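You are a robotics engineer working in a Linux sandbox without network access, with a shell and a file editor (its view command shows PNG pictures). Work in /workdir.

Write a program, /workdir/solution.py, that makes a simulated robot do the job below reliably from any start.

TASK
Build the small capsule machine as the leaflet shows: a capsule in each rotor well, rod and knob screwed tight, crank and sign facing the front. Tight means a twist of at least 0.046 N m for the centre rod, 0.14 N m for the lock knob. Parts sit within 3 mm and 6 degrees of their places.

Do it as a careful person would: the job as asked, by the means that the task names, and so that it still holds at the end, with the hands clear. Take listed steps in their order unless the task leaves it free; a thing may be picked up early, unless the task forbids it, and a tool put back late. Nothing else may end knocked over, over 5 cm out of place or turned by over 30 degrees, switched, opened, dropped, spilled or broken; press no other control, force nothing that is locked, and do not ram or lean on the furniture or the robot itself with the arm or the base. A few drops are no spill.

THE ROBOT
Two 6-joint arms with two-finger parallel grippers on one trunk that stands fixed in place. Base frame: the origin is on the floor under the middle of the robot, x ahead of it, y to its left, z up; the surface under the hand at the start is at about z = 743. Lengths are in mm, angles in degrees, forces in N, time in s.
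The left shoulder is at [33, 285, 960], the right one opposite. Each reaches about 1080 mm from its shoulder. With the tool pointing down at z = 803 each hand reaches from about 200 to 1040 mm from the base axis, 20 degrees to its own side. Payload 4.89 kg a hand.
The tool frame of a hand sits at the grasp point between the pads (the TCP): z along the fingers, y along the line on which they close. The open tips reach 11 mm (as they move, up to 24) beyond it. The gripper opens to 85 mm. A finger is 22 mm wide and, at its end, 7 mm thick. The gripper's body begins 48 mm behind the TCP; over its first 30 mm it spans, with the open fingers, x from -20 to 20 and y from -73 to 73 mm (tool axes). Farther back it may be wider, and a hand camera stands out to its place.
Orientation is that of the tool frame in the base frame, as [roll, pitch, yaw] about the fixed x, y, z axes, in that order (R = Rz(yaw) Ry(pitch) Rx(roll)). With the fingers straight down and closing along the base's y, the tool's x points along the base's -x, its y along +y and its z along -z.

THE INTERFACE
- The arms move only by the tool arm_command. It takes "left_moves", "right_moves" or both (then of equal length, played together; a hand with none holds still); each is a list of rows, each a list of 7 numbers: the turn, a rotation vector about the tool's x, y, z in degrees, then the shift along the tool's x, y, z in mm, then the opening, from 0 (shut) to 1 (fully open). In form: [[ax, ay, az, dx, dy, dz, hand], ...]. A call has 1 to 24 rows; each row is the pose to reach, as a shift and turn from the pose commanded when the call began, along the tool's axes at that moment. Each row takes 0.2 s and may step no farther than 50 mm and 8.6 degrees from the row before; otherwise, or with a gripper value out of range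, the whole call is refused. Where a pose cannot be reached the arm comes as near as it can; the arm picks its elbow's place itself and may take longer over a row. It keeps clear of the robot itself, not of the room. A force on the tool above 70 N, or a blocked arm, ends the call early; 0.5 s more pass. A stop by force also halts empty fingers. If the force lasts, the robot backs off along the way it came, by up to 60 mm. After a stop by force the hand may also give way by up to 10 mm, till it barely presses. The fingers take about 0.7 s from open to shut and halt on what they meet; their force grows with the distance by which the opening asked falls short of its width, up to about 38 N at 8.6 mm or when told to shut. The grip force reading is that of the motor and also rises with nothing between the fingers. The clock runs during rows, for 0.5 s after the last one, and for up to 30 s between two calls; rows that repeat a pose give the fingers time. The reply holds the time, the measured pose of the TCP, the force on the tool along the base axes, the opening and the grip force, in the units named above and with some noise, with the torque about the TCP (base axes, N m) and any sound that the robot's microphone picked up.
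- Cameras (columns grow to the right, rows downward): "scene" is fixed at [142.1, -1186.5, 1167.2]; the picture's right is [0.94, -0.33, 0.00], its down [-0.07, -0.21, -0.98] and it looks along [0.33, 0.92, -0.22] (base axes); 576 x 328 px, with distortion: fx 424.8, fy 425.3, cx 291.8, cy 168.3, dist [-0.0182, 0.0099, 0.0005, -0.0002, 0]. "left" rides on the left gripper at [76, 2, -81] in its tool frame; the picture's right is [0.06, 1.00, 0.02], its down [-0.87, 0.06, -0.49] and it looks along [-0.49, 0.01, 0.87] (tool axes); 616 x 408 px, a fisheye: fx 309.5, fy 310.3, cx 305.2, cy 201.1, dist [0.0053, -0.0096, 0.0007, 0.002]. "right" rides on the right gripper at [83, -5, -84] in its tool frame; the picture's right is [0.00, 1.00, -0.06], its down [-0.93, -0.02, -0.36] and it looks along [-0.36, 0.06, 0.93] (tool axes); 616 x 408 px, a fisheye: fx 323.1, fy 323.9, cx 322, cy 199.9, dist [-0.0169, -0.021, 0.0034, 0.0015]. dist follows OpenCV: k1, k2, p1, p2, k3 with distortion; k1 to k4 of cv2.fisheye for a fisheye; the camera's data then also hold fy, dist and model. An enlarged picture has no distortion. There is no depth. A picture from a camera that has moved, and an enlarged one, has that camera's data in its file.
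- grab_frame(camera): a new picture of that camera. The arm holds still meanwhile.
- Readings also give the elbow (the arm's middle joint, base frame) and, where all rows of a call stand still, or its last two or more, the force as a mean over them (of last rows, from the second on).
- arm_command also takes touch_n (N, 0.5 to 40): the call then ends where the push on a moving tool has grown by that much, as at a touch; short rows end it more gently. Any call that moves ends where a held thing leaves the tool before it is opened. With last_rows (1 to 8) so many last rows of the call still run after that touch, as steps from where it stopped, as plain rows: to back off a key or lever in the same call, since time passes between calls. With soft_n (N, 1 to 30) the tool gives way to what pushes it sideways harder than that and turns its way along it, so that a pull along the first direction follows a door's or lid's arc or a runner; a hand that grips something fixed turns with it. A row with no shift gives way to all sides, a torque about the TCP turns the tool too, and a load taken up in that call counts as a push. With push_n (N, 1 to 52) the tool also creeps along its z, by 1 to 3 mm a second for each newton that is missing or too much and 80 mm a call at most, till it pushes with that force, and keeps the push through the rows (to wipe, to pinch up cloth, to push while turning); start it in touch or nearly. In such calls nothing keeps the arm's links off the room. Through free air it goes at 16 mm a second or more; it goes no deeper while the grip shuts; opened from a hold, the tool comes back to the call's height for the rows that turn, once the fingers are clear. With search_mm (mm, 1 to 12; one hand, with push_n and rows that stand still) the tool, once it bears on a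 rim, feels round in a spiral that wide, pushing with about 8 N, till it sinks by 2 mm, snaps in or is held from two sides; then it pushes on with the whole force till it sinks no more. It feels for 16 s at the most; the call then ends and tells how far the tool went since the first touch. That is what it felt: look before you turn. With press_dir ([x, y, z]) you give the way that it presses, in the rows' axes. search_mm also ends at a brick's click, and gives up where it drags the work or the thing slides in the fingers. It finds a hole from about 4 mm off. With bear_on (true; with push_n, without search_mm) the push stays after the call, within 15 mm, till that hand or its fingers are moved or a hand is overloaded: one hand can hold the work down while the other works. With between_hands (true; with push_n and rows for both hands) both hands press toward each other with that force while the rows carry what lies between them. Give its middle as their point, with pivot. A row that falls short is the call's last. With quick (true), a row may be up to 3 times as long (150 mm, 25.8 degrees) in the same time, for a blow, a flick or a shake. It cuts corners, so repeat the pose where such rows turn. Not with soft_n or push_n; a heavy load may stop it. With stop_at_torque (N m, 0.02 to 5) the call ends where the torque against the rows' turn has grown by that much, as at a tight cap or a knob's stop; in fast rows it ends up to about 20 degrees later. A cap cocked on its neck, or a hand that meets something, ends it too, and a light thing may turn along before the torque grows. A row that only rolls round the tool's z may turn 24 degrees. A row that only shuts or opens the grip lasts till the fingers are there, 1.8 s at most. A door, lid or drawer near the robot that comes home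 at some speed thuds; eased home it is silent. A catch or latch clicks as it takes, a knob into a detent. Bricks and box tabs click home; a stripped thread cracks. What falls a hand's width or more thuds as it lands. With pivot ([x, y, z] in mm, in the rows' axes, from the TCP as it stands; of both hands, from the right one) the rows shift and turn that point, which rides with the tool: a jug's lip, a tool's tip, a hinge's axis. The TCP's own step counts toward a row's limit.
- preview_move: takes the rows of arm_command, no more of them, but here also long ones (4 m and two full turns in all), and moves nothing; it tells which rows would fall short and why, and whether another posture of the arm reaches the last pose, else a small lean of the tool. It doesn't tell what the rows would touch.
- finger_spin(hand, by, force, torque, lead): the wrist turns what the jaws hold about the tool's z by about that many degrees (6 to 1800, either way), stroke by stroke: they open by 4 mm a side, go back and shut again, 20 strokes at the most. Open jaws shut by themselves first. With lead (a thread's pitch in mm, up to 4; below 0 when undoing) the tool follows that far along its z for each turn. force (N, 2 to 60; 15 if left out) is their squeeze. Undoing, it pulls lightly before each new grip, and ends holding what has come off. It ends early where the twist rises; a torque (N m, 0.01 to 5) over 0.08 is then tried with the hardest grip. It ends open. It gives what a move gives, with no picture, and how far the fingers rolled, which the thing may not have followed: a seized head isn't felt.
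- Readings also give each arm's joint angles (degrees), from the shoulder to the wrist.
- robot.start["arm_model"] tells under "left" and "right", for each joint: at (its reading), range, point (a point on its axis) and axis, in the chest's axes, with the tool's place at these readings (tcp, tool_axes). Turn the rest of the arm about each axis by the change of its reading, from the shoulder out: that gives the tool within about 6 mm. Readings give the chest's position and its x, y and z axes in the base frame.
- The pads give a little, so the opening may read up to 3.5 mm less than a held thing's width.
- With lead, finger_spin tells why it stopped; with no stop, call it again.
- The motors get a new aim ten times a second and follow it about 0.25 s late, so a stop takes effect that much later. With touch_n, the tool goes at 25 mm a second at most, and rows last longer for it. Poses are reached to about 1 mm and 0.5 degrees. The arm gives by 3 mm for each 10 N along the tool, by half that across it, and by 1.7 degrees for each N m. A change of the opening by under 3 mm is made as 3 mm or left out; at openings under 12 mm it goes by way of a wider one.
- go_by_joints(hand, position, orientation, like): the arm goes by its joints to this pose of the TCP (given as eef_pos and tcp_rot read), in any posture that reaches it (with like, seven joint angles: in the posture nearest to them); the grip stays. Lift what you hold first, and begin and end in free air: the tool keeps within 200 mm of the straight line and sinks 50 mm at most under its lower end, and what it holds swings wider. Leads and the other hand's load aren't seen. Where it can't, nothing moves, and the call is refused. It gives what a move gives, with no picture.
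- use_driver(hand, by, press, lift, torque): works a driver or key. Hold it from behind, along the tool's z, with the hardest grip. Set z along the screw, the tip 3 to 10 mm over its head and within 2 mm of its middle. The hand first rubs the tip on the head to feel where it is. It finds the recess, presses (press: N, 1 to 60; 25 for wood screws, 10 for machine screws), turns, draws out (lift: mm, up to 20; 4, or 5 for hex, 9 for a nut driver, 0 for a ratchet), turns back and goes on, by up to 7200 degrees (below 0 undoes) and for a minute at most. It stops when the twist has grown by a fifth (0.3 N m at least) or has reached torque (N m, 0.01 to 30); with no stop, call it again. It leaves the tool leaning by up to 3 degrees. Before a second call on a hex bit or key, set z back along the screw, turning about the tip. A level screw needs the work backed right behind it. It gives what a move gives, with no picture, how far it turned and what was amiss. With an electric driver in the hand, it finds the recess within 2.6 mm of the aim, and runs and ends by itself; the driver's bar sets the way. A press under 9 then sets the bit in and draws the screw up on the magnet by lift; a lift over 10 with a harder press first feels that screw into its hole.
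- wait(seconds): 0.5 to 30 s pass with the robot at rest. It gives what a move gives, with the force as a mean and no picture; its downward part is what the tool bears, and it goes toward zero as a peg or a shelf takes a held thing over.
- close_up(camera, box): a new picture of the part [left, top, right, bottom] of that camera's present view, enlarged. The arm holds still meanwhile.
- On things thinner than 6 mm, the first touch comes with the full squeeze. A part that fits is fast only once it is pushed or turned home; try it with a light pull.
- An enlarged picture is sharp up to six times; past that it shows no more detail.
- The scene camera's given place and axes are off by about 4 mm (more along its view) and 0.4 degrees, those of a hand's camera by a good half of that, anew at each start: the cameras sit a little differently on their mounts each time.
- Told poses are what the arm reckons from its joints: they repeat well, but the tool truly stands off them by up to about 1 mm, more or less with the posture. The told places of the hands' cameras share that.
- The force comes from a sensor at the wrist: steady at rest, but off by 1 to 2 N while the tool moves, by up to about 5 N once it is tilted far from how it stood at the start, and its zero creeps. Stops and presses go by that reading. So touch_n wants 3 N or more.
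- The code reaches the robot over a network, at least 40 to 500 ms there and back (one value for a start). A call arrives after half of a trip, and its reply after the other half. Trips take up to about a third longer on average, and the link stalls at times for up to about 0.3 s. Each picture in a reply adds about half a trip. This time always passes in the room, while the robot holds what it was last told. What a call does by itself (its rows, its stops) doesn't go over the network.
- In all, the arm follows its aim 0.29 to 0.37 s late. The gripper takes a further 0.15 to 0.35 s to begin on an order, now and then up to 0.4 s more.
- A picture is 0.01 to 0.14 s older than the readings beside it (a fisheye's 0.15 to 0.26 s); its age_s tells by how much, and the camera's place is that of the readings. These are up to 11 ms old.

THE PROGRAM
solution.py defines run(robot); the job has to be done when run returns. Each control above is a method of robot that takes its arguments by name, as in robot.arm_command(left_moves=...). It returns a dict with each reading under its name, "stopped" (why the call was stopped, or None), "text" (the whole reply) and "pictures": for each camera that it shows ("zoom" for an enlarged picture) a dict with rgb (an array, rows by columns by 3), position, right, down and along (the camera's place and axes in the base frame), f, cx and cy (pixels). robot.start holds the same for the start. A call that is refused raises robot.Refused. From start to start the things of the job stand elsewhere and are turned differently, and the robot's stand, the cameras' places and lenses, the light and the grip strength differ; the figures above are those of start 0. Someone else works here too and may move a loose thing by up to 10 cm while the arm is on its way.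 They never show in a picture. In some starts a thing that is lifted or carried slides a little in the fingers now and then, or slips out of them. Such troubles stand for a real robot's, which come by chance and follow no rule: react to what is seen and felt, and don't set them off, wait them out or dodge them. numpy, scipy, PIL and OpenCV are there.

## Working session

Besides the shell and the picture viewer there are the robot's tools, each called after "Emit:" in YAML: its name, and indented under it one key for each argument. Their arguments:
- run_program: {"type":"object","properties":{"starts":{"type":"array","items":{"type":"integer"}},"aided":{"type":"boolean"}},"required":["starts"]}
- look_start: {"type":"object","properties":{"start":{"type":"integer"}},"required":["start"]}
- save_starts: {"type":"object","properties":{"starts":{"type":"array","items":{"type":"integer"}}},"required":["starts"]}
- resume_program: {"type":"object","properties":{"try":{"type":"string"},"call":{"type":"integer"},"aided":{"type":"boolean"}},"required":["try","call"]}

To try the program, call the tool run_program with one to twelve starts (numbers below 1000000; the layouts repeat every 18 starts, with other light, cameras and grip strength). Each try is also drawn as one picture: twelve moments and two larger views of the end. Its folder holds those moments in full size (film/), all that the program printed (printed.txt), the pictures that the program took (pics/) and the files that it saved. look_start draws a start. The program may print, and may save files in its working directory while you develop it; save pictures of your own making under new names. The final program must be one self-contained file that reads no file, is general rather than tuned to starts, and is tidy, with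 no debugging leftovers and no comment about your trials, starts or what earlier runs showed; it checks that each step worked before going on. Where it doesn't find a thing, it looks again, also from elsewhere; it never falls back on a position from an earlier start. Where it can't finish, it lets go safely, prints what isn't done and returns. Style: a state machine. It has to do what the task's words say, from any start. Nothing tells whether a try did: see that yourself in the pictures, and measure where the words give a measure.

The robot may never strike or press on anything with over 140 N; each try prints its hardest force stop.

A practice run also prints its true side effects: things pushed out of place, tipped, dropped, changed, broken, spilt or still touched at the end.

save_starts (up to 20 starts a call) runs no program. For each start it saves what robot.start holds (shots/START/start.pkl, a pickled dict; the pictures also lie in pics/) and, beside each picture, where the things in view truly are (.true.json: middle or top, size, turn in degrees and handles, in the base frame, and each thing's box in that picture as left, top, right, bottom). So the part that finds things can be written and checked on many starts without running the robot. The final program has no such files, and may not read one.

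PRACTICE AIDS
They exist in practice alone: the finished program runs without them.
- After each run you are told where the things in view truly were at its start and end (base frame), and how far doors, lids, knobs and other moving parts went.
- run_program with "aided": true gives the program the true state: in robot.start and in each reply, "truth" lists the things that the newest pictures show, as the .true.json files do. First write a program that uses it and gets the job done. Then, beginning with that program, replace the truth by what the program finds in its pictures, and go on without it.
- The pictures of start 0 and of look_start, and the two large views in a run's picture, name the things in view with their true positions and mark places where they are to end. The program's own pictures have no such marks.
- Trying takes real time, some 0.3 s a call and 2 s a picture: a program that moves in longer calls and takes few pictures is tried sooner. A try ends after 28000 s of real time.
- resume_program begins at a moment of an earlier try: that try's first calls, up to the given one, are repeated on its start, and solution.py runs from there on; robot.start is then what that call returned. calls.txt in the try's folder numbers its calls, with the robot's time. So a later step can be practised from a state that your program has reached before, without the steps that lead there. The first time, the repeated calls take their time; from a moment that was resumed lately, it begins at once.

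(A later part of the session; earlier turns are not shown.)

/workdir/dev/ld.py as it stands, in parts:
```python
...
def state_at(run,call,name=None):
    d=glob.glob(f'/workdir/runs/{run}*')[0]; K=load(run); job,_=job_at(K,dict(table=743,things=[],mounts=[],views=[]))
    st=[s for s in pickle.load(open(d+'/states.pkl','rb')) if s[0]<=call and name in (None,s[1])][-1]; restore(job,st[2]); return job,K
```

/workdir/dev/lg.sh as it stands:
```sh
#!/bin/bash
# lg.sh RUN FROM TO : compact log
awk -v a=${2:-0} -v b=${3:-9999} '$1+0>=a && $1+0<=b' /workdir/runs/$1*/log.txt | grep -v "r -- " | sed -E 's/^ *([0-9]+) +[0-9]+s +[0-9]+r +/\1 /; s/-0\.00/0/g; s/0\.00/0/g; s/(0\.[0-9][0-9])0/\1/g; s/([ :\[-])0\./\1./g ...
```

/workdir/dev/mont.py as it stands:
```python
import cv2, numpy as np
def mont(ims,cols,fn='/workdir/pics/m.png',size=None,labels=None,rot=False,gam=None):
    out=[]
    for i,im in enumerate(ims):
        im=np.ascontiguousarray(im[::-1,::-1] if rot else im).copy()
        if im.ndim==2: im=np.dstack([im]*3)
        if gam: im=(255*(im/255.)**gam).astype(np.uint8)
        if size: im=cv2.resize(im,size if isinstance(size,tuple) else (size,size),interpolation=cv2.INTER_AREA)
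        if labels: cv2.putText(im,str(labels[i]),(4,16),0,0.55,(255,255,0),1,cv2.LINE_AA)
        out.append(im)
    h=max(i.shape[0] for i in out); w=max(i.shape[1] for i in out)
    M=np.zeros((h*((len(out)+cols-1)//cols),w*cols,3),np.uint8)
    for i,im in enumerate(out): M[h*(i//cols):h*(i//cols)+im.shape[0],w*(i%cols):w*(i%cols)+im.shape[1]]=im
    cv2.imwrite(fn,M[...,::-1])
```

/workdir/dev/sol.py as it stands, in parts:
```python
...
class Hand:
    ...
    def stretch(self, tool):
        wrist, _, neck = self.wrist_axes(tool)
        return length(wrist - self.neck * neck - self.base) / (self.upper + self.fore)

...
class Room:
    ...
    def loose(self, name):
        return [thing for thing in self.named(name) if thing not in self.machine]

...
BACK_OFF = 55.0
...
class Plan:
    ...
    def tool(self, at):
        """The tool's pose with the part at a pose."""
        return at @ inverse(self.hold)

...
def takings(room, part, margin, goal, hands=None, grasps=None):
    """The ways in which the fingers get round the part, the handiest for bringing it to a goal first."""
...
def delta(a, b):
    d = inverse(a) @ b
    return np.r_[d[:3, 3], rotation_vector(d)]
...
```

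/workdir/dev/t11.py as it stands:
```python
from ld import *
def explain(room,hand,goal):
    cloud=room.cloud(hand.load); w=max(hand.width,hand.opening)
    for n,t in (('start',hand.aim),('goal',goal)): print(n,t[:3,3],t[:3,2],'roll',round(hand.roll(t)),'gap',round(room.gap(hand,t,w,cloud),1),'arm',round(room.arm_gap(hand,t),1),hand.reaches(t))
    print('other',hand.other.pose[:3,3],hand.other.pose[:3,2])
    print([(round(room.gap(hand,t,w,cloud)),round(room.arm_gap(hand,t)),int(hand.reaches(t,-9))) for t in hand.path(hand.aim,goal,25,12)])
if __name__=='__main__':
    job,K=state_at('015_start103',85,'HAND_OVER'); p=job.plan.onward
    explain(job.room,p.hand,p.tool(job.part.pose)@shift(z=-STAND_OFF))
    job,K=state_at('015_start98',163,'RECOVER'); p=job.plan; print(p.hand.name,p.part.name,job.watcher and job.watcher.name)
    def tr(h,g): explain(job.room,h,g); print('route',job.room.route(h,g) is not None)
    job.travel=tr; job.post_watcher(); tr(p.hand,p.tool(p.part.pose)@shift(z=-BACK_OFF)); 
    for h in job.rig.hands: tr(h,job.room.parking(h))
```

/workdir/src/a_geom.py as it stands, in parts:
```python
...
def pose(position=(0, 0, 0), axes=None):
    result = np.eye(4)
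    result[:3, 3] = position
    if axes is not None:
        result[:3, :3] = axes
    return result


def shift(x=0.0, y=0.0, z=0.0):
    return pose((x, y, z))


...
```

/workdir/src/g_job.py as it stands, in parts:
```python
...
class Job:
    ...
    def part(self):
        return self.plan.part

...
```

```bash
cd /workdir; f(){ echo == $1; dev/lg.sh $1 36 999 210 | grep -E "DROP|truth|TROUBLE| plan |hover|grip|find ($2)|felt|offered|stopped|heard" | grep -v "test: dropped" | cut -c1-190; }; f 016_start8 rod; f 016_start7 rod; f 016_start16 "sign \(" | tail -48
```

```text
== 016_start8
36 find rod ((0.31 0) (0.08 0))
36 truth (( rotor (459.0 41.0 754.0) 0 37.0))
36 plan rotor left seat 00 43.6 [0 0 0]
39 hover (0.624 .318) .959 [-.22 -.35 -.64 0 0 2.72]
42 grip 25.7 25.6 [-.32 -.02 .26] [.10 -.10 .80]
55 plan rod right seat 00 29.8 [0 0 4.92]
58 hover (0.393) .804 [.63 .19 .12 0 0 -2.47]
61 grip 11.6 11.8 [-.29 .34 .52] [-.60 -.40 .10]
64 > arm_command (heard: thud)
64 DROP rod [555.48 -36.90 184.41]
80 find rod ((0.09 0) (0.06 0))
80 find rod ((0.39 90) (0.39 90) (0.06 0))
80 truth ((re rod (646.0 -23.0 745.0) 90 -89.0))
80 plan rod right over 00 29.8 [0 0 0]
85 hover (0.389 .457) .369 [-1.68 2.82 92.61 0 -179.74 0]
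85 plan rod right over 00 29.8 [0 0 0]
90 hover (0.433 .385) .399 [.05 .40 3.32 0 -.09 0]
92 > arm_command (stopped in row 11 (right hand): touch)
92 grip 29.9 11.8 [-.23 -.57 -6.03] [-.90 0 1.60]
94 TROUBLE the fingers missed the rod
110 find rod ((0.07 0) (0.04 0))
110 find rod ((0.40 90) (0.37 90) (0.08 0))
110 truth ((re rod (646.0 -23.0 745.0) 90 -89.0))
110 plan rod right over 00 29.8 [0 0 0]
115 hover (0.48 .374) .64 [-6.85 .66 -6.89 0 .20 0]
117 > arm_command (stopped in row 11 (right hand): touch)
118 > arm_command (stopped in row 3 (right hand): touch)
118 table felt 10.3 -.40
120 grip 10.9 11.8 [.38 -.27 -.39] [.40 0 .20]
127 offered .333 [-.01 -.02 -.11 0 0 0]
129 > arm_command (stopped in row 12 (left hand): touch)
129 grip 30.4 11.8 [.33 -.54 -5.44] [.60 -1.90 .60]
131 TROUBLE the fingers missed the rod
135 > arm_command (stopped in row 7 (right hand): touch)
153 find rod ((0.07 0) (0.05 0))
153 find rod ((0.40 90) (0.40 90) (0.08 0))
153 truth ((re rod (646.0 -23.0 745.0) 90 -89.0))
153 plan rod right over 00 29.8 [0 0 0]
158 hover (0.463 .388) .167 [-3.49 -.01 5.62 0 -.19 0]
158 TROUBLE the rod is not where it was
174 find rod ((0.08 0) (0.04 0))
174 find rod ((0.41 90) (0.33 90) (0.04 0))
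174 truth ((re rod (646.0 -23.0 745.0) 90 -89.0))
174 plan rod right over 00 29.8 [0 0 0]
179 hover (0.412 .333) .273 [1.98 .16 .61 0 -.49 0]
179 TROUBLE the rod is not where it was
195 find rod ((0.07 0) (0.04 0))
195 find rod ((0.40 90) (0.35 90) (0.07 0))
195 truth ((re rod (646.0 -23.0 745.0) 90 -89.0))
195 plan rod right over 00 29.8 [0 0 0]
200 hover (0.454 .39) .355 [1.21 .63 -8.46 0 .07 0]
202 > arm_command (stopped in row 11 (right hand): touch)
202 grip 29.6 11.8 [-.25 -.10 -7.91] [-.50 .10 1.50]
204 TROUBLE the fingers missed the rod
220 find rod ((0.07 0) (0.06 0))
220 find rod ((0.43 90) (0.41 90) (0.06 0))
220 truth ((re rod (646.0 -23.0 745.0) 90 -89.0))
220 plan rod right over 00 29.8 [0 0 0]
225 hover (0.405 .456) .40 [.75 -.30 90.66 0 -174.42 0]
225 plan rod right over 00 29.8 [0 0 0]
230 hover (0.444 .383) .348 [.30 .71 4.81 0 -.05 0]
230 TROUBLE the rod is not where it was
== 016_start7
36 find rod ((0.29 0) (0.05 0))
36 truth ((re rod (704.0 56.0 785.0) 0 -13.0))
36 plan rod left seat 00 29.2 [0 0 4.65]
39 hover (0.432) .759 [.91 -.70 .03 0 0 3.22]
42 grip 11.3 11.2 [-.60 -.51 -.38] [-.60 -.50 .90]
45 > arm_command (heard: thud)
45 DROP rod [607.83 -34.05 177.43]
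61 find rod ((0.07 0) (0.01 0))
61 find rod ((0.29 90) (0.28 90) (0.05 0))
61 truth ((re rod (636.0 37.0 744.0) 90 -13.0))
61 plan rod right over 00 29.2 [0 0 0]
66 hover (0.436 .375) .435 [-1.98 1.37 7.70 0 2.85 0]
68 > arm_command (stopped in row 12 (right hand): touch)
68 grip 29.6 11.2 [-.02 .22 -6.50] [-.10 .50 1.70]
70 TROUBLE the fingers missed the rod
86 find rod ((0.09 0) (0.03 0))
86 find rod ((0.37 90) (0.35 90) (0.08 0))
86 truth ((re rod (636.0 37.0 744.0) 90 -13.0))
86 plan rod right over 00 29.2 [0 0 0]
91 hover (0.437 .346) .094 [3.98 -.72 -9.54 0 -2.47 0]
91 TROUBLE the rod is not where it was
107 find rod ((0.06 0) (0.04 0))
107 find rod ((0.39 90) (0.22 90) (0.06 0))
107 truth ((re rod (636.0 37.0 744.0) 90 -13.0))
107 plan rod right over 00 29.2 [0 0 0]
112 hover (0.428 .392) .36 [1.62 1.52 -3.35 0 .14 0]
114 > arm_command (stopped in row 11 (right hand): touch)
115 > arm_command (stopped in row 4 (right hand): touch)
115 table felt 8.5 -.20
117 grip 9.9 11.2 [-.04 .34 .14] [-1.00 .30 1.90]
124 offered .49 [.01 .03 -.12 0 0 0]
127 grip 9.9 11.2 [.67 .16 -.35] [-1.20 1.70 1.90]
132 TROUBLE the left hand did not arrive: out of reach
134 > arm_command (stopped in row 3 (left hand): touch)
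152 find rod ((0.08 0) (0.02 0))
152 find rod ((0.41 90) (0.28 90) (0.10 0))
152 truth ((re rod (636.0 37.0 744.0) 90 -13.0))
152 plan rod left over 00 29.2 [0 0 0]
157 hover (0.459 .403) .685 [-3.97 .58 -.52 0 1.58 0]
160 > arm_command (stopped in row 5 (left hand): touch)
160 table felt -.677 .50
162 grip 10.7 11.2 [-.14 -.55 .13] [-.70 -.40 .10]
169 offered .432 [-.09 .03 .07 0 0 0]
172 grip 10.7 11.2 [-.06 .65 .08] [1.20 -1.20 2.20]
180 > arm_command (stopped in row 3 (right hand): touch)
183 > arm_command (stopped in row 3 (right hand): touch)
184 > arm_command (the right tool went since the first touch: [.7, 2.5, -9.3] stopped in row 2 (right hand): it sank and bears again, or is held from two sides; the commanded pose is now the
192 > arm_command (stopped in row 5 (right hand): touch)
193 > arm_command (the right tool went since the first touch: [-.6, 3.4, -13.1] stopped in row 2 (right hand): it sank and bears again, or is held from two sides; the commanded pose is now t
196 > finger_spin (heard: thud fingers rolled: 510.0 strokes: 4 stopped: the grip shut on nothing)
207 > finger_spin (fingers rolled: .0 strokes: 0 stopped: the jaws are shut, and hold nothing)
229 > finger_spin (fingers rolled: .0 strokes: 0 stopped: the jaws are shut, and hold nothing)
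243 > finger_spin (fingers rolled: .0 strokes: 0 stopped: the jaws are shut, and hold nothing)
265 > finger_spin (fingers rolled: .0 strokes: 0 stopped: the jaws are shut, and hold nothing)
276 > finger_spin (fingers rolled: .0 strokes: 0 stopped: the jaws are shut, and hold nothing)
287 > finger_spin (fingers rolled: .0 strokes: 0 stopped: the jaws are shut, and hold nothing)
298 > finger_spin (fingers rolled: .0 strokes: 0 stopped: the jaws are shut, and hold nothing)
309 > finger_spin (fingers rolled: .0 strokes: 0 stopped: the jaws are shut, and hold nothing)
320 > finger_spin (fingers rolled: .0 strokes: 0 stopped: the jaws are shut, and hold nothing)
153 find sign ((0.25 0) (0.13 0))
153 truth ((r sign (417.0 -428.0 763.0) 90 83.0))
153 plan sign right seat 00 20.9 [0 0 0]
158 hover (0.117 .044 .111 .074) .266 [-7.77 -.54 -.13 0 0 -4.20]
158 TROUBLE the sign is not where it was
174 find sign ((0.09 0) (0.08 0))
174 find sign ((0.39 90) (0.24 90))
174 truth ((r sign (417.0 -428.0 763.0) 90 83.0))
174 plan sign left over 00 75.4 [0 0 0]
179 hover (0.551 .633 .56 .629 .232 .266 .232 .264) .40 [19.18 -1.70 20.28 0 -89.60 0]
179 plan sign left over 00 75.4 [0 0 0]
185 hover (0.603 .552 .597 .555 .258 .23 .252 .234) .299 [8.34 -.34 -.91 0 -.12 0]
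185 TROUBLE the sign is not where it was
201 find sign ((0.20 0) (0.13 0))
201 find sign ((0.37 90) (0.29 90))
201 truth ((r sign (417.0 -428.0 763.0) 90 83.0))
201 plan sign left over 00 75.4 [0 0 0]
206 hover (0.503 .523 .514 .522 .212 .218 .212 .219) .618 [3.00 .08 1.07 0 -.22 0]
209 > arm_command (stopped in row 11 (left hand): touch)
209 table felt .683 .90
211 grip 64.7 57.4 [.63 .09 -.39] [0 -.10 -1.20]
213 TROUBLE the fingers missed the sign
229 find sign ((0.25 0) (0.12 0))
229 find sign ((0.41 90) (0.31 90))
229 truth ((r sign (417.0 -428.0 763.0) 90 83.0))
229 plan sign left over 00 75.4 [0 0 0]
234 hover (0.512 .51 .509 .511 .216 .213 .216 .214) .493 [-2.41 -2.15 8.18 0 -.14 0]
237 > arm_command (stopped in row 14 (left hand): touch)
237 table felt .514 .40
239 grip 64.7 57.4 [.92 .59 -.44] [0 -.30 -.60]
241 TROUBLE the fingers missed the sign
257 find sign ((0.10 0) (0.08 0))
257 find sign ((0.39 90) (0.24 90))
257 truth ((r sign (417.0 -428.0 763.0) 90 83.0))
257 plan sign left over 00 75.4 [0 0 0]
262 hover (0.598 .637 .598 .631 .247 .267 .253 .265) .379 [-8.51 -1.61 1.52 0 -.07 0]
264 > arm_command (stopped in row 10 (left hand): touch)
264 grip 76.0 57.4 [-.02 -.10 -14.99] [0 -.70 -.30]
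266 TROUBLE the fingers missed the sign
282 find sign ((0.20 0) (0.12 0))
282 find sign ((0.38 90) (0.29 90))
282 truth ((r sign (417.0 -428.0 763.0) 90 83.0))
282 plan sign left over 00 75.4 [0 0 0]
288 hover (0.524 .544 .48 .543 .231 .254 .233 .252) .50 [1.27 .37 .82 0 0 0]
291 > arm_command (stopped in row 11 (left hand): touch)
291 table felt .794 .60
293 grip 64.7 57.4 [.17 .13 .23] [-.10 -.50 -.70]
295 TROUBLE the fingers missed the sign
```

```bash
cd /workdir/dev; cat > ov2.py <<'E'
import sys,glob,cv2
from mont import mont
ims=[];lab=[]
for a in sys.argv[1:]:
    r,p,n=(a.split(':')+['99'])[:3]; d=glob.glob(f'/workdir/runs/{r}')[0]
    for f in sorted(glob.glob(f'{d}/o*{p}*.jpg'))[:int(n)]:
        im=cv2.imread(f)[...,::-1]
        for i in range(im.shape[1]//616): ims.append(im[:,616*i:616*i+616]); lab.append(r[9:]+' '+f.split('/')[-1][1:-4])
n=len(ims); cols=2 if n<=2 else 3 if n<=6 else 4 if n<=12 else 6
mont(ims,cols,size=616 if n<=2 else 450 if n<=6 else 350 if n<=12 else 270,labels=lab)
E
python3 ov2.py 016_start8:hover_rod:5 016_start7:hover_rod 016_start16:hover_sign:4
```

```text
(no output)
```

View /workdir/pics/m.png

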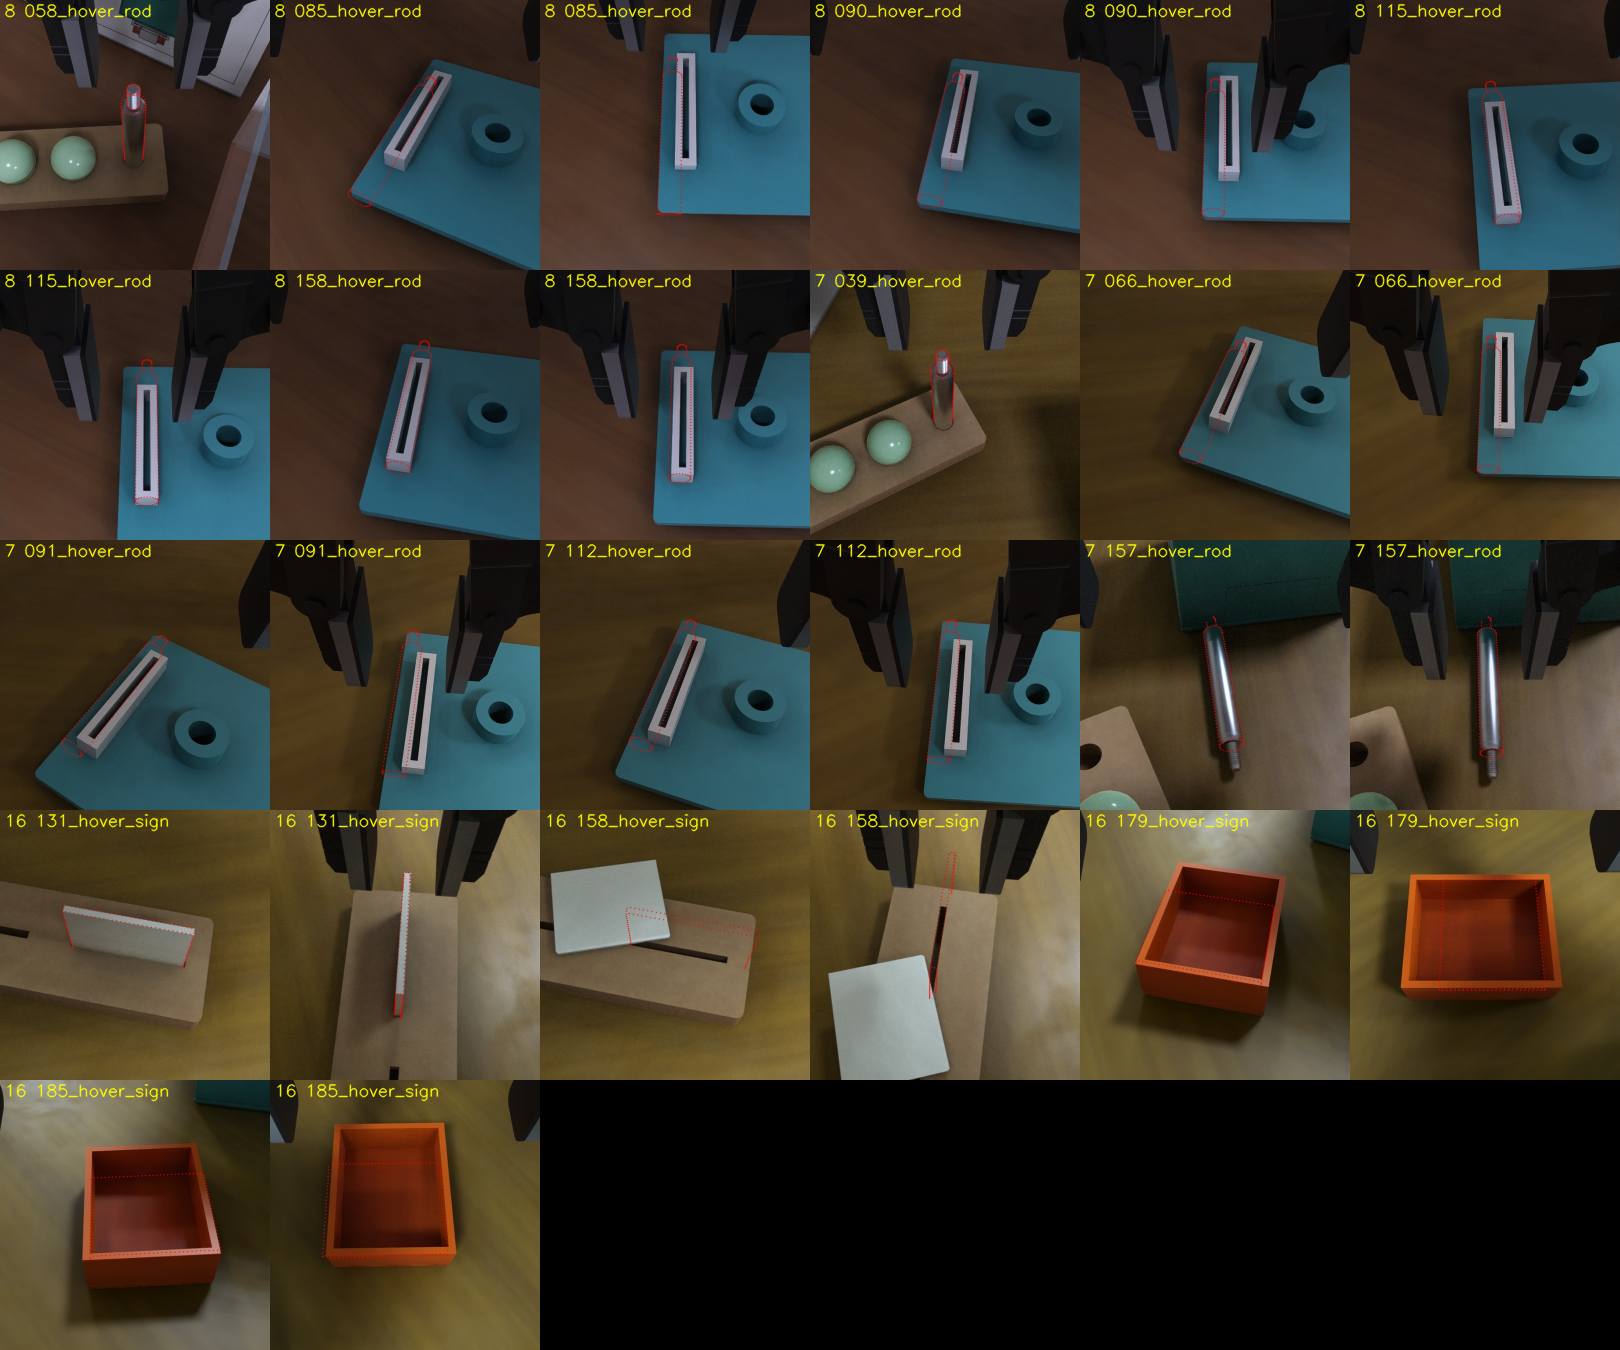

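```bash
cd /workdir; cat > dev/f.sh <<'E'
#!/bin/bash
echo == $1; /workdir/dev/lg.sh $1 ${3:-37} ${4:-999} 260 | grep -E "DROP|truth|TROUBLE| plan |hover|grip|find ($2)|felt|offered|stopped|heard|insert|SEATED" | grep -v "test: dropped" | sed -E 's/\.0( |\))/\1/g; s/arm_command//' | cut -c1-${5:-170}
E
chmod +x dev/f.sh; dev/f.sh 016_start9 "capsule \(" | grep -vE "SEATED|insert" ; dev/f.sh 016_start12 "capsule \(" 70 175;  dev/f.sh 016_start0 "plate|scoop" | grep -E "DROP|truth|plan|hover|grip|TROUBLE|offered|insert"
```

```text
== 016_start9
39 hover (0.611 .309) .968 [-1.04 .09 .30 0 0 1.28]
42 grip 24.4 24.5 [.24 -.08 -.40] [-.40 -.90 .30]
45 >  (heard: thud)
45 DROP rotor [663.24 37.75 145.71]
61 find capsule ((0.46 0) (0.46 0) (0.40 0) (0.38 0) (0.08 0) (0.07 0))
61 truth (( rotor (652 74 749) 0 -47))
61 plan rotor right seat 00 42.5 [0 0 0]
64 hover (0.631 .345) .961 [-.26 .04 -1.13 0 0 .91]
67 grip 24.4 24.5 [.28 -.46 .04] [.70 -.60 .20]
79 plan capsule left [600 0] 00 44.4 [0 0 0]
82 hover (0.535) .667 [1.49 1.04 -.01 0 0 -5.57]
85 grip 26.4 26.4 [-.37 .55 -.33] [-.40 .40 .30]
88 >  (stopped in row 10 (left hand): touch)
90 plan capsule right seat 00 44.4 [0 0 3.77]
93 hover (0.659) .938 [-.63 -.84 -.37 0 0 -7.19]
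96 grip 26 26.4 [-.60 -.08 .14] [.60 -.50 .60]
99 >  (heard: thud)
99 DROP capsule [732.14 -122.93 146.14]
115 find capsule ((0.44 0) (0.39 0) (0.38 0) (0.12 0) (0.09 0) (0.07 0))
115 find capsule ((0.56 0) (0.17 0) (0.12 0) (0.04 0) (00 0))
115 truth ((apsule (804 214 755) 0 -71) (apsule (703 -98 748) 42 -176) (apsule (795 143 755) 0 -81) (apsule (791 107 755) 0 -136))
115 plan capsule right seat 2 44.4 [0 0 7.77]
118 hover (0.581) .979 [-.78 .42 -.39 0 0 -.01]
121 grip 26 26.4 [.18 -.43 .65] [.60 -.60 1.60]
133 plan capsule left [600 0] 00 44.4 [0 0 0]
136 hover (0.565) .979 [-.11 1.17 -.42 0 0 -4.78]
139 grip 26 26.4 [.14 -.33 .43] [-.10 .30 .30]
144 plan capsule right seat 00 44.4 [0 0 3.77]
147 hover (0.649) .938 [-.10 .63 -.38 0 0 7.49]
150 grip 26 26.4 [-.82 -.45 -.07] [1.00 -.60 .60]
153 >  (heard: thud)
153 DROP capsule [735.67 -125.61 147.22]
169 find capsule ((0.42 0) (0.41 0) (0.18 0) (0.08 0) (0.08 0))
169 find capsule ((0.60 0) (0.19 0) (0.04 0) (00 0))
169 truth ((apsule (803 214 755) 0 -71) (apsule (742 -140 828) 36 159) (apsule (714 -94 748) 25 -92) (apsule (791 107 755) 0 -136))
169 plan capsule right seat 2 44.4 [0 0 7.77]
172 hover (0.612) 1.000 [.16 1.12 -.23 0 0 -2.87]
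175 grip 26.4 26.4 [.24 .08 -.22] [.80 .20 1.30]
187 plan capsule left [600 0] 00 44.4 [0 0 0]
190 TROUBLE the left hand did not arrive: out of reach
206 find capsule ((0.46 0) (0.43 0) (0.22 0) (0.08 0))
206 truth ((apsule (803 214 755) 0 -71) (apsule (742 -140 828) 36 159) (apsule (755 -197 828) 25 -87) (apsule (791 107 755) 0 -136))
206 plan capsule left [600 0] 00 44.4 [0 0 0]
209 hover (0.596) 1.000 [.75 -.41 -.66 0 0 -2.78]
211 >  (stopped in row 3 (left hand): touch)
211 grip 43.9 26.4 [-.85 .29 -55.21] [0 .40 2.10]
213 TROUBLE the fingers missed the capsule
229 find capsule ((0.45 0) (0.31 0) (0.08 0) (0.07 0))
229 truth ((apsule (803 214 755) 0 -71) (apsule (742 -140 828) 36 159) (apsule (755 -197 828) 25 -87) (apsule (791 107 755) 0 -136))
229 plan capsule left seat 2 44.4 [0 0 7.77]
232 hover (0.548) 1.000 [-.35 .79 -.91 0 0 -1.08]
235 grip 26.4 26.4 [.44 -.63 -2.24] [-1.40 -1.40 4.90]
238 >  (heard: thud)
238 DROP capsule [786.46 87.45 146.69]
254 find capsule ((0.44 0) (0.40 0) (0.09 0) (0.07 0))
254 truth ((apsule (803 214 755) 0 -71) (apsule (742 -140 828) 36 159) (apsule (755 -197 828) 25 -87) (apsule (792 107 756) 4 -135))
254 plan capsule left [600 0] 00 44.4 [0 0 0]
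257 hover (0.603) 1.000 [-.86 .79 -.21 0 0 -.48]
260 grip 26 26.4 [.14 -.40 .12] [-.30 .20 .50]
265 plan capsule right seat 00 44.4 [0 0 3.77]
268 hover (0.651) .958 [.07 -.20 -.65 0 0 -.36]
271 grip 26 26.4 [.01 -.80 .05] [.50 -.40 .50]
283 plan capsule left [600 0] 00 44.4 [0 0 0]
286 hover (0.591) 1.000 [1.84 .44 -.12 0 0 .31]
289 grip 26 26.4 [-.07 -.55 .11] [-.10 -.20 1.20]
294 plan capsule right seat 00 44.4 [0 0 3.77]
297 hover (0.652) .958 [-1.46 -5.00 -.52 0 0 -2.96]
300 grip 26 26.4 [-.09 -.22 -.11] [.90 -.90 .70]
303 DROP capsule [604.98 -2.03 147.28]
319 find capsule ((0.08 0) (0.08 0) (0.08 0))
319 find capsule ((0.62 0) (0.04 0))
319 truth ((apsule (777 -163 828) 12 -79) (apsule (742 -140 828) 36 159) (apsule (755 -197 828) 25 -87) (apsule (605 -2 748) 3 -134))
319 plan capsule right seat 00 44.4 [0 0 3.77]
322 hover (0.646) .938 [.30 1.04 -.33 0 0 5.19]
325 grip 26.4 26.4 [-.78 -.24 -.84] [.50 -1.10 3.20]
== 016_start12
70 insert .368 [-.24 .27 .37] [.50 .60 -.80]
74 SEATED rotor 1.061 .628 [-.12 .18 -.07 -.01 -.09 .19]
74 plan capsule left seat 00 45.6 [0 0 3.94]
77 hover (0.607) 1.000 [1.49 -.23 .20 0 0 -.14]
80 grip 27.1 27.6 [-.49 -.33 -.30] [.60 1.20 -.40]
83 >  (heard: thud)
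83 DROP capsule [541.52 115.48 151.96]
99 find capsule ((0.43 0) (0.40 0) (0.17 0) (0.15 0) (0.09 0) (0.08 0))
99 find capsule ((0.51 0) (0.22 0) (0.16 0) (0.15 0) (0.11 0))
99 truth ((apsule (477 266 749) 0 112) (apsule (550 262 758) 0 -159) (apsule (542 226 758) 0 175) (apsule (1023 -494 749) 85 121) (apsule (1024 -541 749) 64 40))
115 find capsule ((0.45 0) (0.40 0) (0.15 0) (0.13 0) (0.09 0) (0.08 0))
115 find capsule ((0.52 0) (0.38 0) (0.29 0) (0.19 0) (0.17 0))
115 truth ((apsule (477 266 749) 0 112) (apsule (550 262 758) 0 -159) (apsule (542 226 758) 0 175) (apsule (1024 -541 749) 64 40))
115 plan capsule left seat 00 45.6 [0 0 3.94]
118 hover (0.601) .979 [1.23 .44 .22 0 0 .29]
121 grip 27.1 27.6 [.31 -.30 -.17] [-.50 .90 -.70]
129 insert .944 [-.22 -.38 .94] [.50 -.10 2.00]
133 SEATED capsule 1.040 .566 [-.18 .13 .08 0 0 0]
133 plan capsule left seat 00 45.6 [0 0 3.94]
136 hover (0.592) .979 [.66 -.25 -.08 0 0 -.03]
139 grip 27.1 27.6 [-.09 -.58 -.20] [.40 .90 0]
142 >  (heard: thud)
142 DROP capsule [543.48 207.13 151.96]
158 find capsule ((0.46 0) (0.18 0) (0.08 0) (0.08 0) (0.06 0))
158 find capsule ((0.53 0) (0.33 0) (0.17 0) (0.16 0))
158 truth ((apsule (477 266 749) 0 112) (apsule (612 21 833) 4 167) (apsule (534 191 758) 179 159) (apsule (1024 -541 749) 64 40))
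158 plan capsule left seat 00 45.6 [0 0 3.94]
161 hover (0.579) .979 [2.01 -.74 -.21 0 0 4.00]
163 >  (stopped in row 5 (left hand): touch)
163 grip 46 27.6 [-.40 .23 -34.20] [-.10 -.40 -.60]
165 TROUBLE the fingers missed the capsule
42 hover (0.607 .139 .162 .178 .562 .108 .152 .133) .839 [-.32 .37 -1.20 0 -.19 -.14]
45 grip 51.6 51.9 [.17 .22 -.18] [-1.00 1.40 1.80]
48 DROP plate [511.63 -179.00 173.13]
64 truth (( plate (575 -278 754) 90 -102))
64 plan plate left over 6 47.7 [0 0 0]
69 hover (0.593 .348 .45 .352) .507 [-.66 .02 .59 0 -.92 0]
72 grip 29.6 29.7 [-1.09 .13 .26] [1.00 -.30 .10]
78 offered .775 [.43 0 -.22 0 0 0]
81 grip 7.2 7.4 [.08 .44 -.08] [.70 -1.90 1.00]
86 DROP plate [572.71 -4.12 191.29]
102 truth (( plate (493 -30 754) 90 104))
102 plan plate left over 6 47.7 [0 0 0]
107 hover (0.601 .349 .471 .313) .624 [.52 .97 .18 0 -.32 0]
110 grip 29.6 29.7 [.18 .09 .39] [.50 -.20 .50]
116 offered .767 [.26 .01 -.33 0 0 0]
119 grip 7.6 7.4 [.16 .06 .05] [-2.40 1.20 2.50]
124 DROP plate [567.15 -5.20 194.39]
140 truth (( plate (510 -10 756) 137 165))
140 TROUBLE no hand can bring the plate to its seat
156 truth (( plate (510 -10 756) 137 165))
156 plan plate left seat 00 17.4 [0 0 18.54]
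161 hover (0.435 .138 .159 .091 .52 .113 .172 .032) .453 [.59 5.63 47.96 .09 -179.59 10.98]
161 plan plate left over 6 69.9 [0 0 0]
168 hover (0.677 .187 .164 .141 .621 .253 .223 .163) .739 [.46 1.15 -1.58 0 -.07 .07]
171 grip 51.6 51.9 [-.41 -.19 -.21] [-.70 .70 .80]
177 offered .913 [0 0 -.01 0 0 0]
180 grip 51.6 51.9 [-.35 -.20 -.55] [.30 -1.30 1.40]
191 insert .301 [.03 -.50 .30] [-.90 -.30 1.60]
195 plan scoop left seat 2 69.9 [0 -9.42 1.21]
199 hover (0.614 .404) .881 [-.06 -.66 -1.17 0 0 .15]
202 grip 51.6 51.9 [.33 1.07 -.64] [.10 -.10 .70]
205 DROP scoop [407.53 97.94 61.20]
221 truth (( scoop (378 112 754) 0 165))
221 plan scoop left seat 2 69.9 [0 -9.42 1.21]
224 hover (0.538 .343) .933 [-.41 .67 .11 0 0 -.03]
227 grip 51.6 51.9 [-.12 .34 .18] [1.40 -.60 .10]
236 insert .09 [.20 -.09 .06] [.60 .10 -.10]
```

```bash
cd /workdir; grep -E " housing | things| machine " runs/016_start9/log.txt | sed -E 's/^ *([0-9]+) +[0-9]+s +[0-9]+r +/\1 /' | cut -c1-170 | awk '$1>160 && $1<240'; sed -n 186,193p runs/016_start9/calls.txt | cut -c1-200; cd dev; python3 - <<'E'
from t11 import *
job,K=state_at('016_start9',190,'RECOVER'); p=job.plan; h=p.hand
g=p.tool(p.part.pose)@shift(z=-BACK_OFF); print(delta(g,h.pose),h.stretch(g),h.force); explain(job.room,h,g)
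job,K=state_at('016_start0',140,'PLAN'); room=job.room; part=room.loose('plate')[0]; print(part.tilt,part.middle,job.housing.pose[:3,3],len(list(takings(room,part,.7,part.pose))))
E
grep -E "find plate" ../runs/016_start0/log.txt
```

```text
169 housing 0.671 ([748.11 -170.42 733.84] -167.3 0.943)
169 things leaflet:1039,128,153/-103 capsule_holder:796,147,8/83 sign_holder:595,-400,7/-101 capsule:791,107,21/76 capsule:806,211,21/59 capsule:715,-95,13/56
179 machine (0.925 0.867) 0.892 [-0.35 -0.84 -0.81 0.24] [-0.59 0.93 -1.39]
182 machine (1.010 0.881) 0.880 [0.09 -0.15 -0.48 0.05] [-0.80 1.27 -0.98]
187 machine (0.962 0.852) 0.860 [-0.25 0.45 -0.44 0.07] [-0.31 1.28 -0.71]
206 housing 0.639 ([748.10 -170.41 733.93] -167.2 0.943)
206 things leaflet:1039,128,153/-103 capsule_holder:796,147,8/83 sign_holder:595,-400,7/-101 capsule:790,106,21/64 capsule:805,210,21/77
229 housing 0.615 ([747.72 -170.01 734.08] -167.3 0.943)
229 things leaflet:1039,128,153/-103 capsule_holder:795,147,8/83 sign_holder:594,-400,7/-101 capsule:802,212,21/111 capsule:792,107,22/83
186 447.5 s close_up
187 447.7 s close_up
188 457.5 s arm_command
189 461.2 s arm_command
190 462.6 s arm_command
191 465.3 s arm_command
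192 465.4 s grab_frame
193 468.8 s arm_command
[ -1.55  -0.35 -11.43   1.1   -0.9   -0.11] 0.8638393702645115 [-0.2  0.7 21.4]
start [790.78 106.61 829.97] [ 0. -0. -1.] roll 0 gap 30 arm 399.5 True
goal [790.78 106.61 829.97] [ 0. -0. -1.] roll 0 gap 30 arm 399.5 True
other [ 378.9 -419.5 1064.6] [ 0.  0. -1.]
[(30, 399, 1)]
134.00000002452467 [510.14 -10.29 755.77] [628.96 -67.71 742.97] 0
 36    84s  116r find plate ((0.590 53) (0.250 53) (0.240 90))
 64   155s  193r find plate ((0.400 90) (0.340 53) (0.290 90))
102   265s  314r find plate ((0.330 90) (0.290 53) (0.240 90))
140   371s  424r find plate ((0.330 134) (0.240 53) (0.180 90))
156   419s  483r find plate ((0.380 53) (0.270 53) (0.180 90))
```

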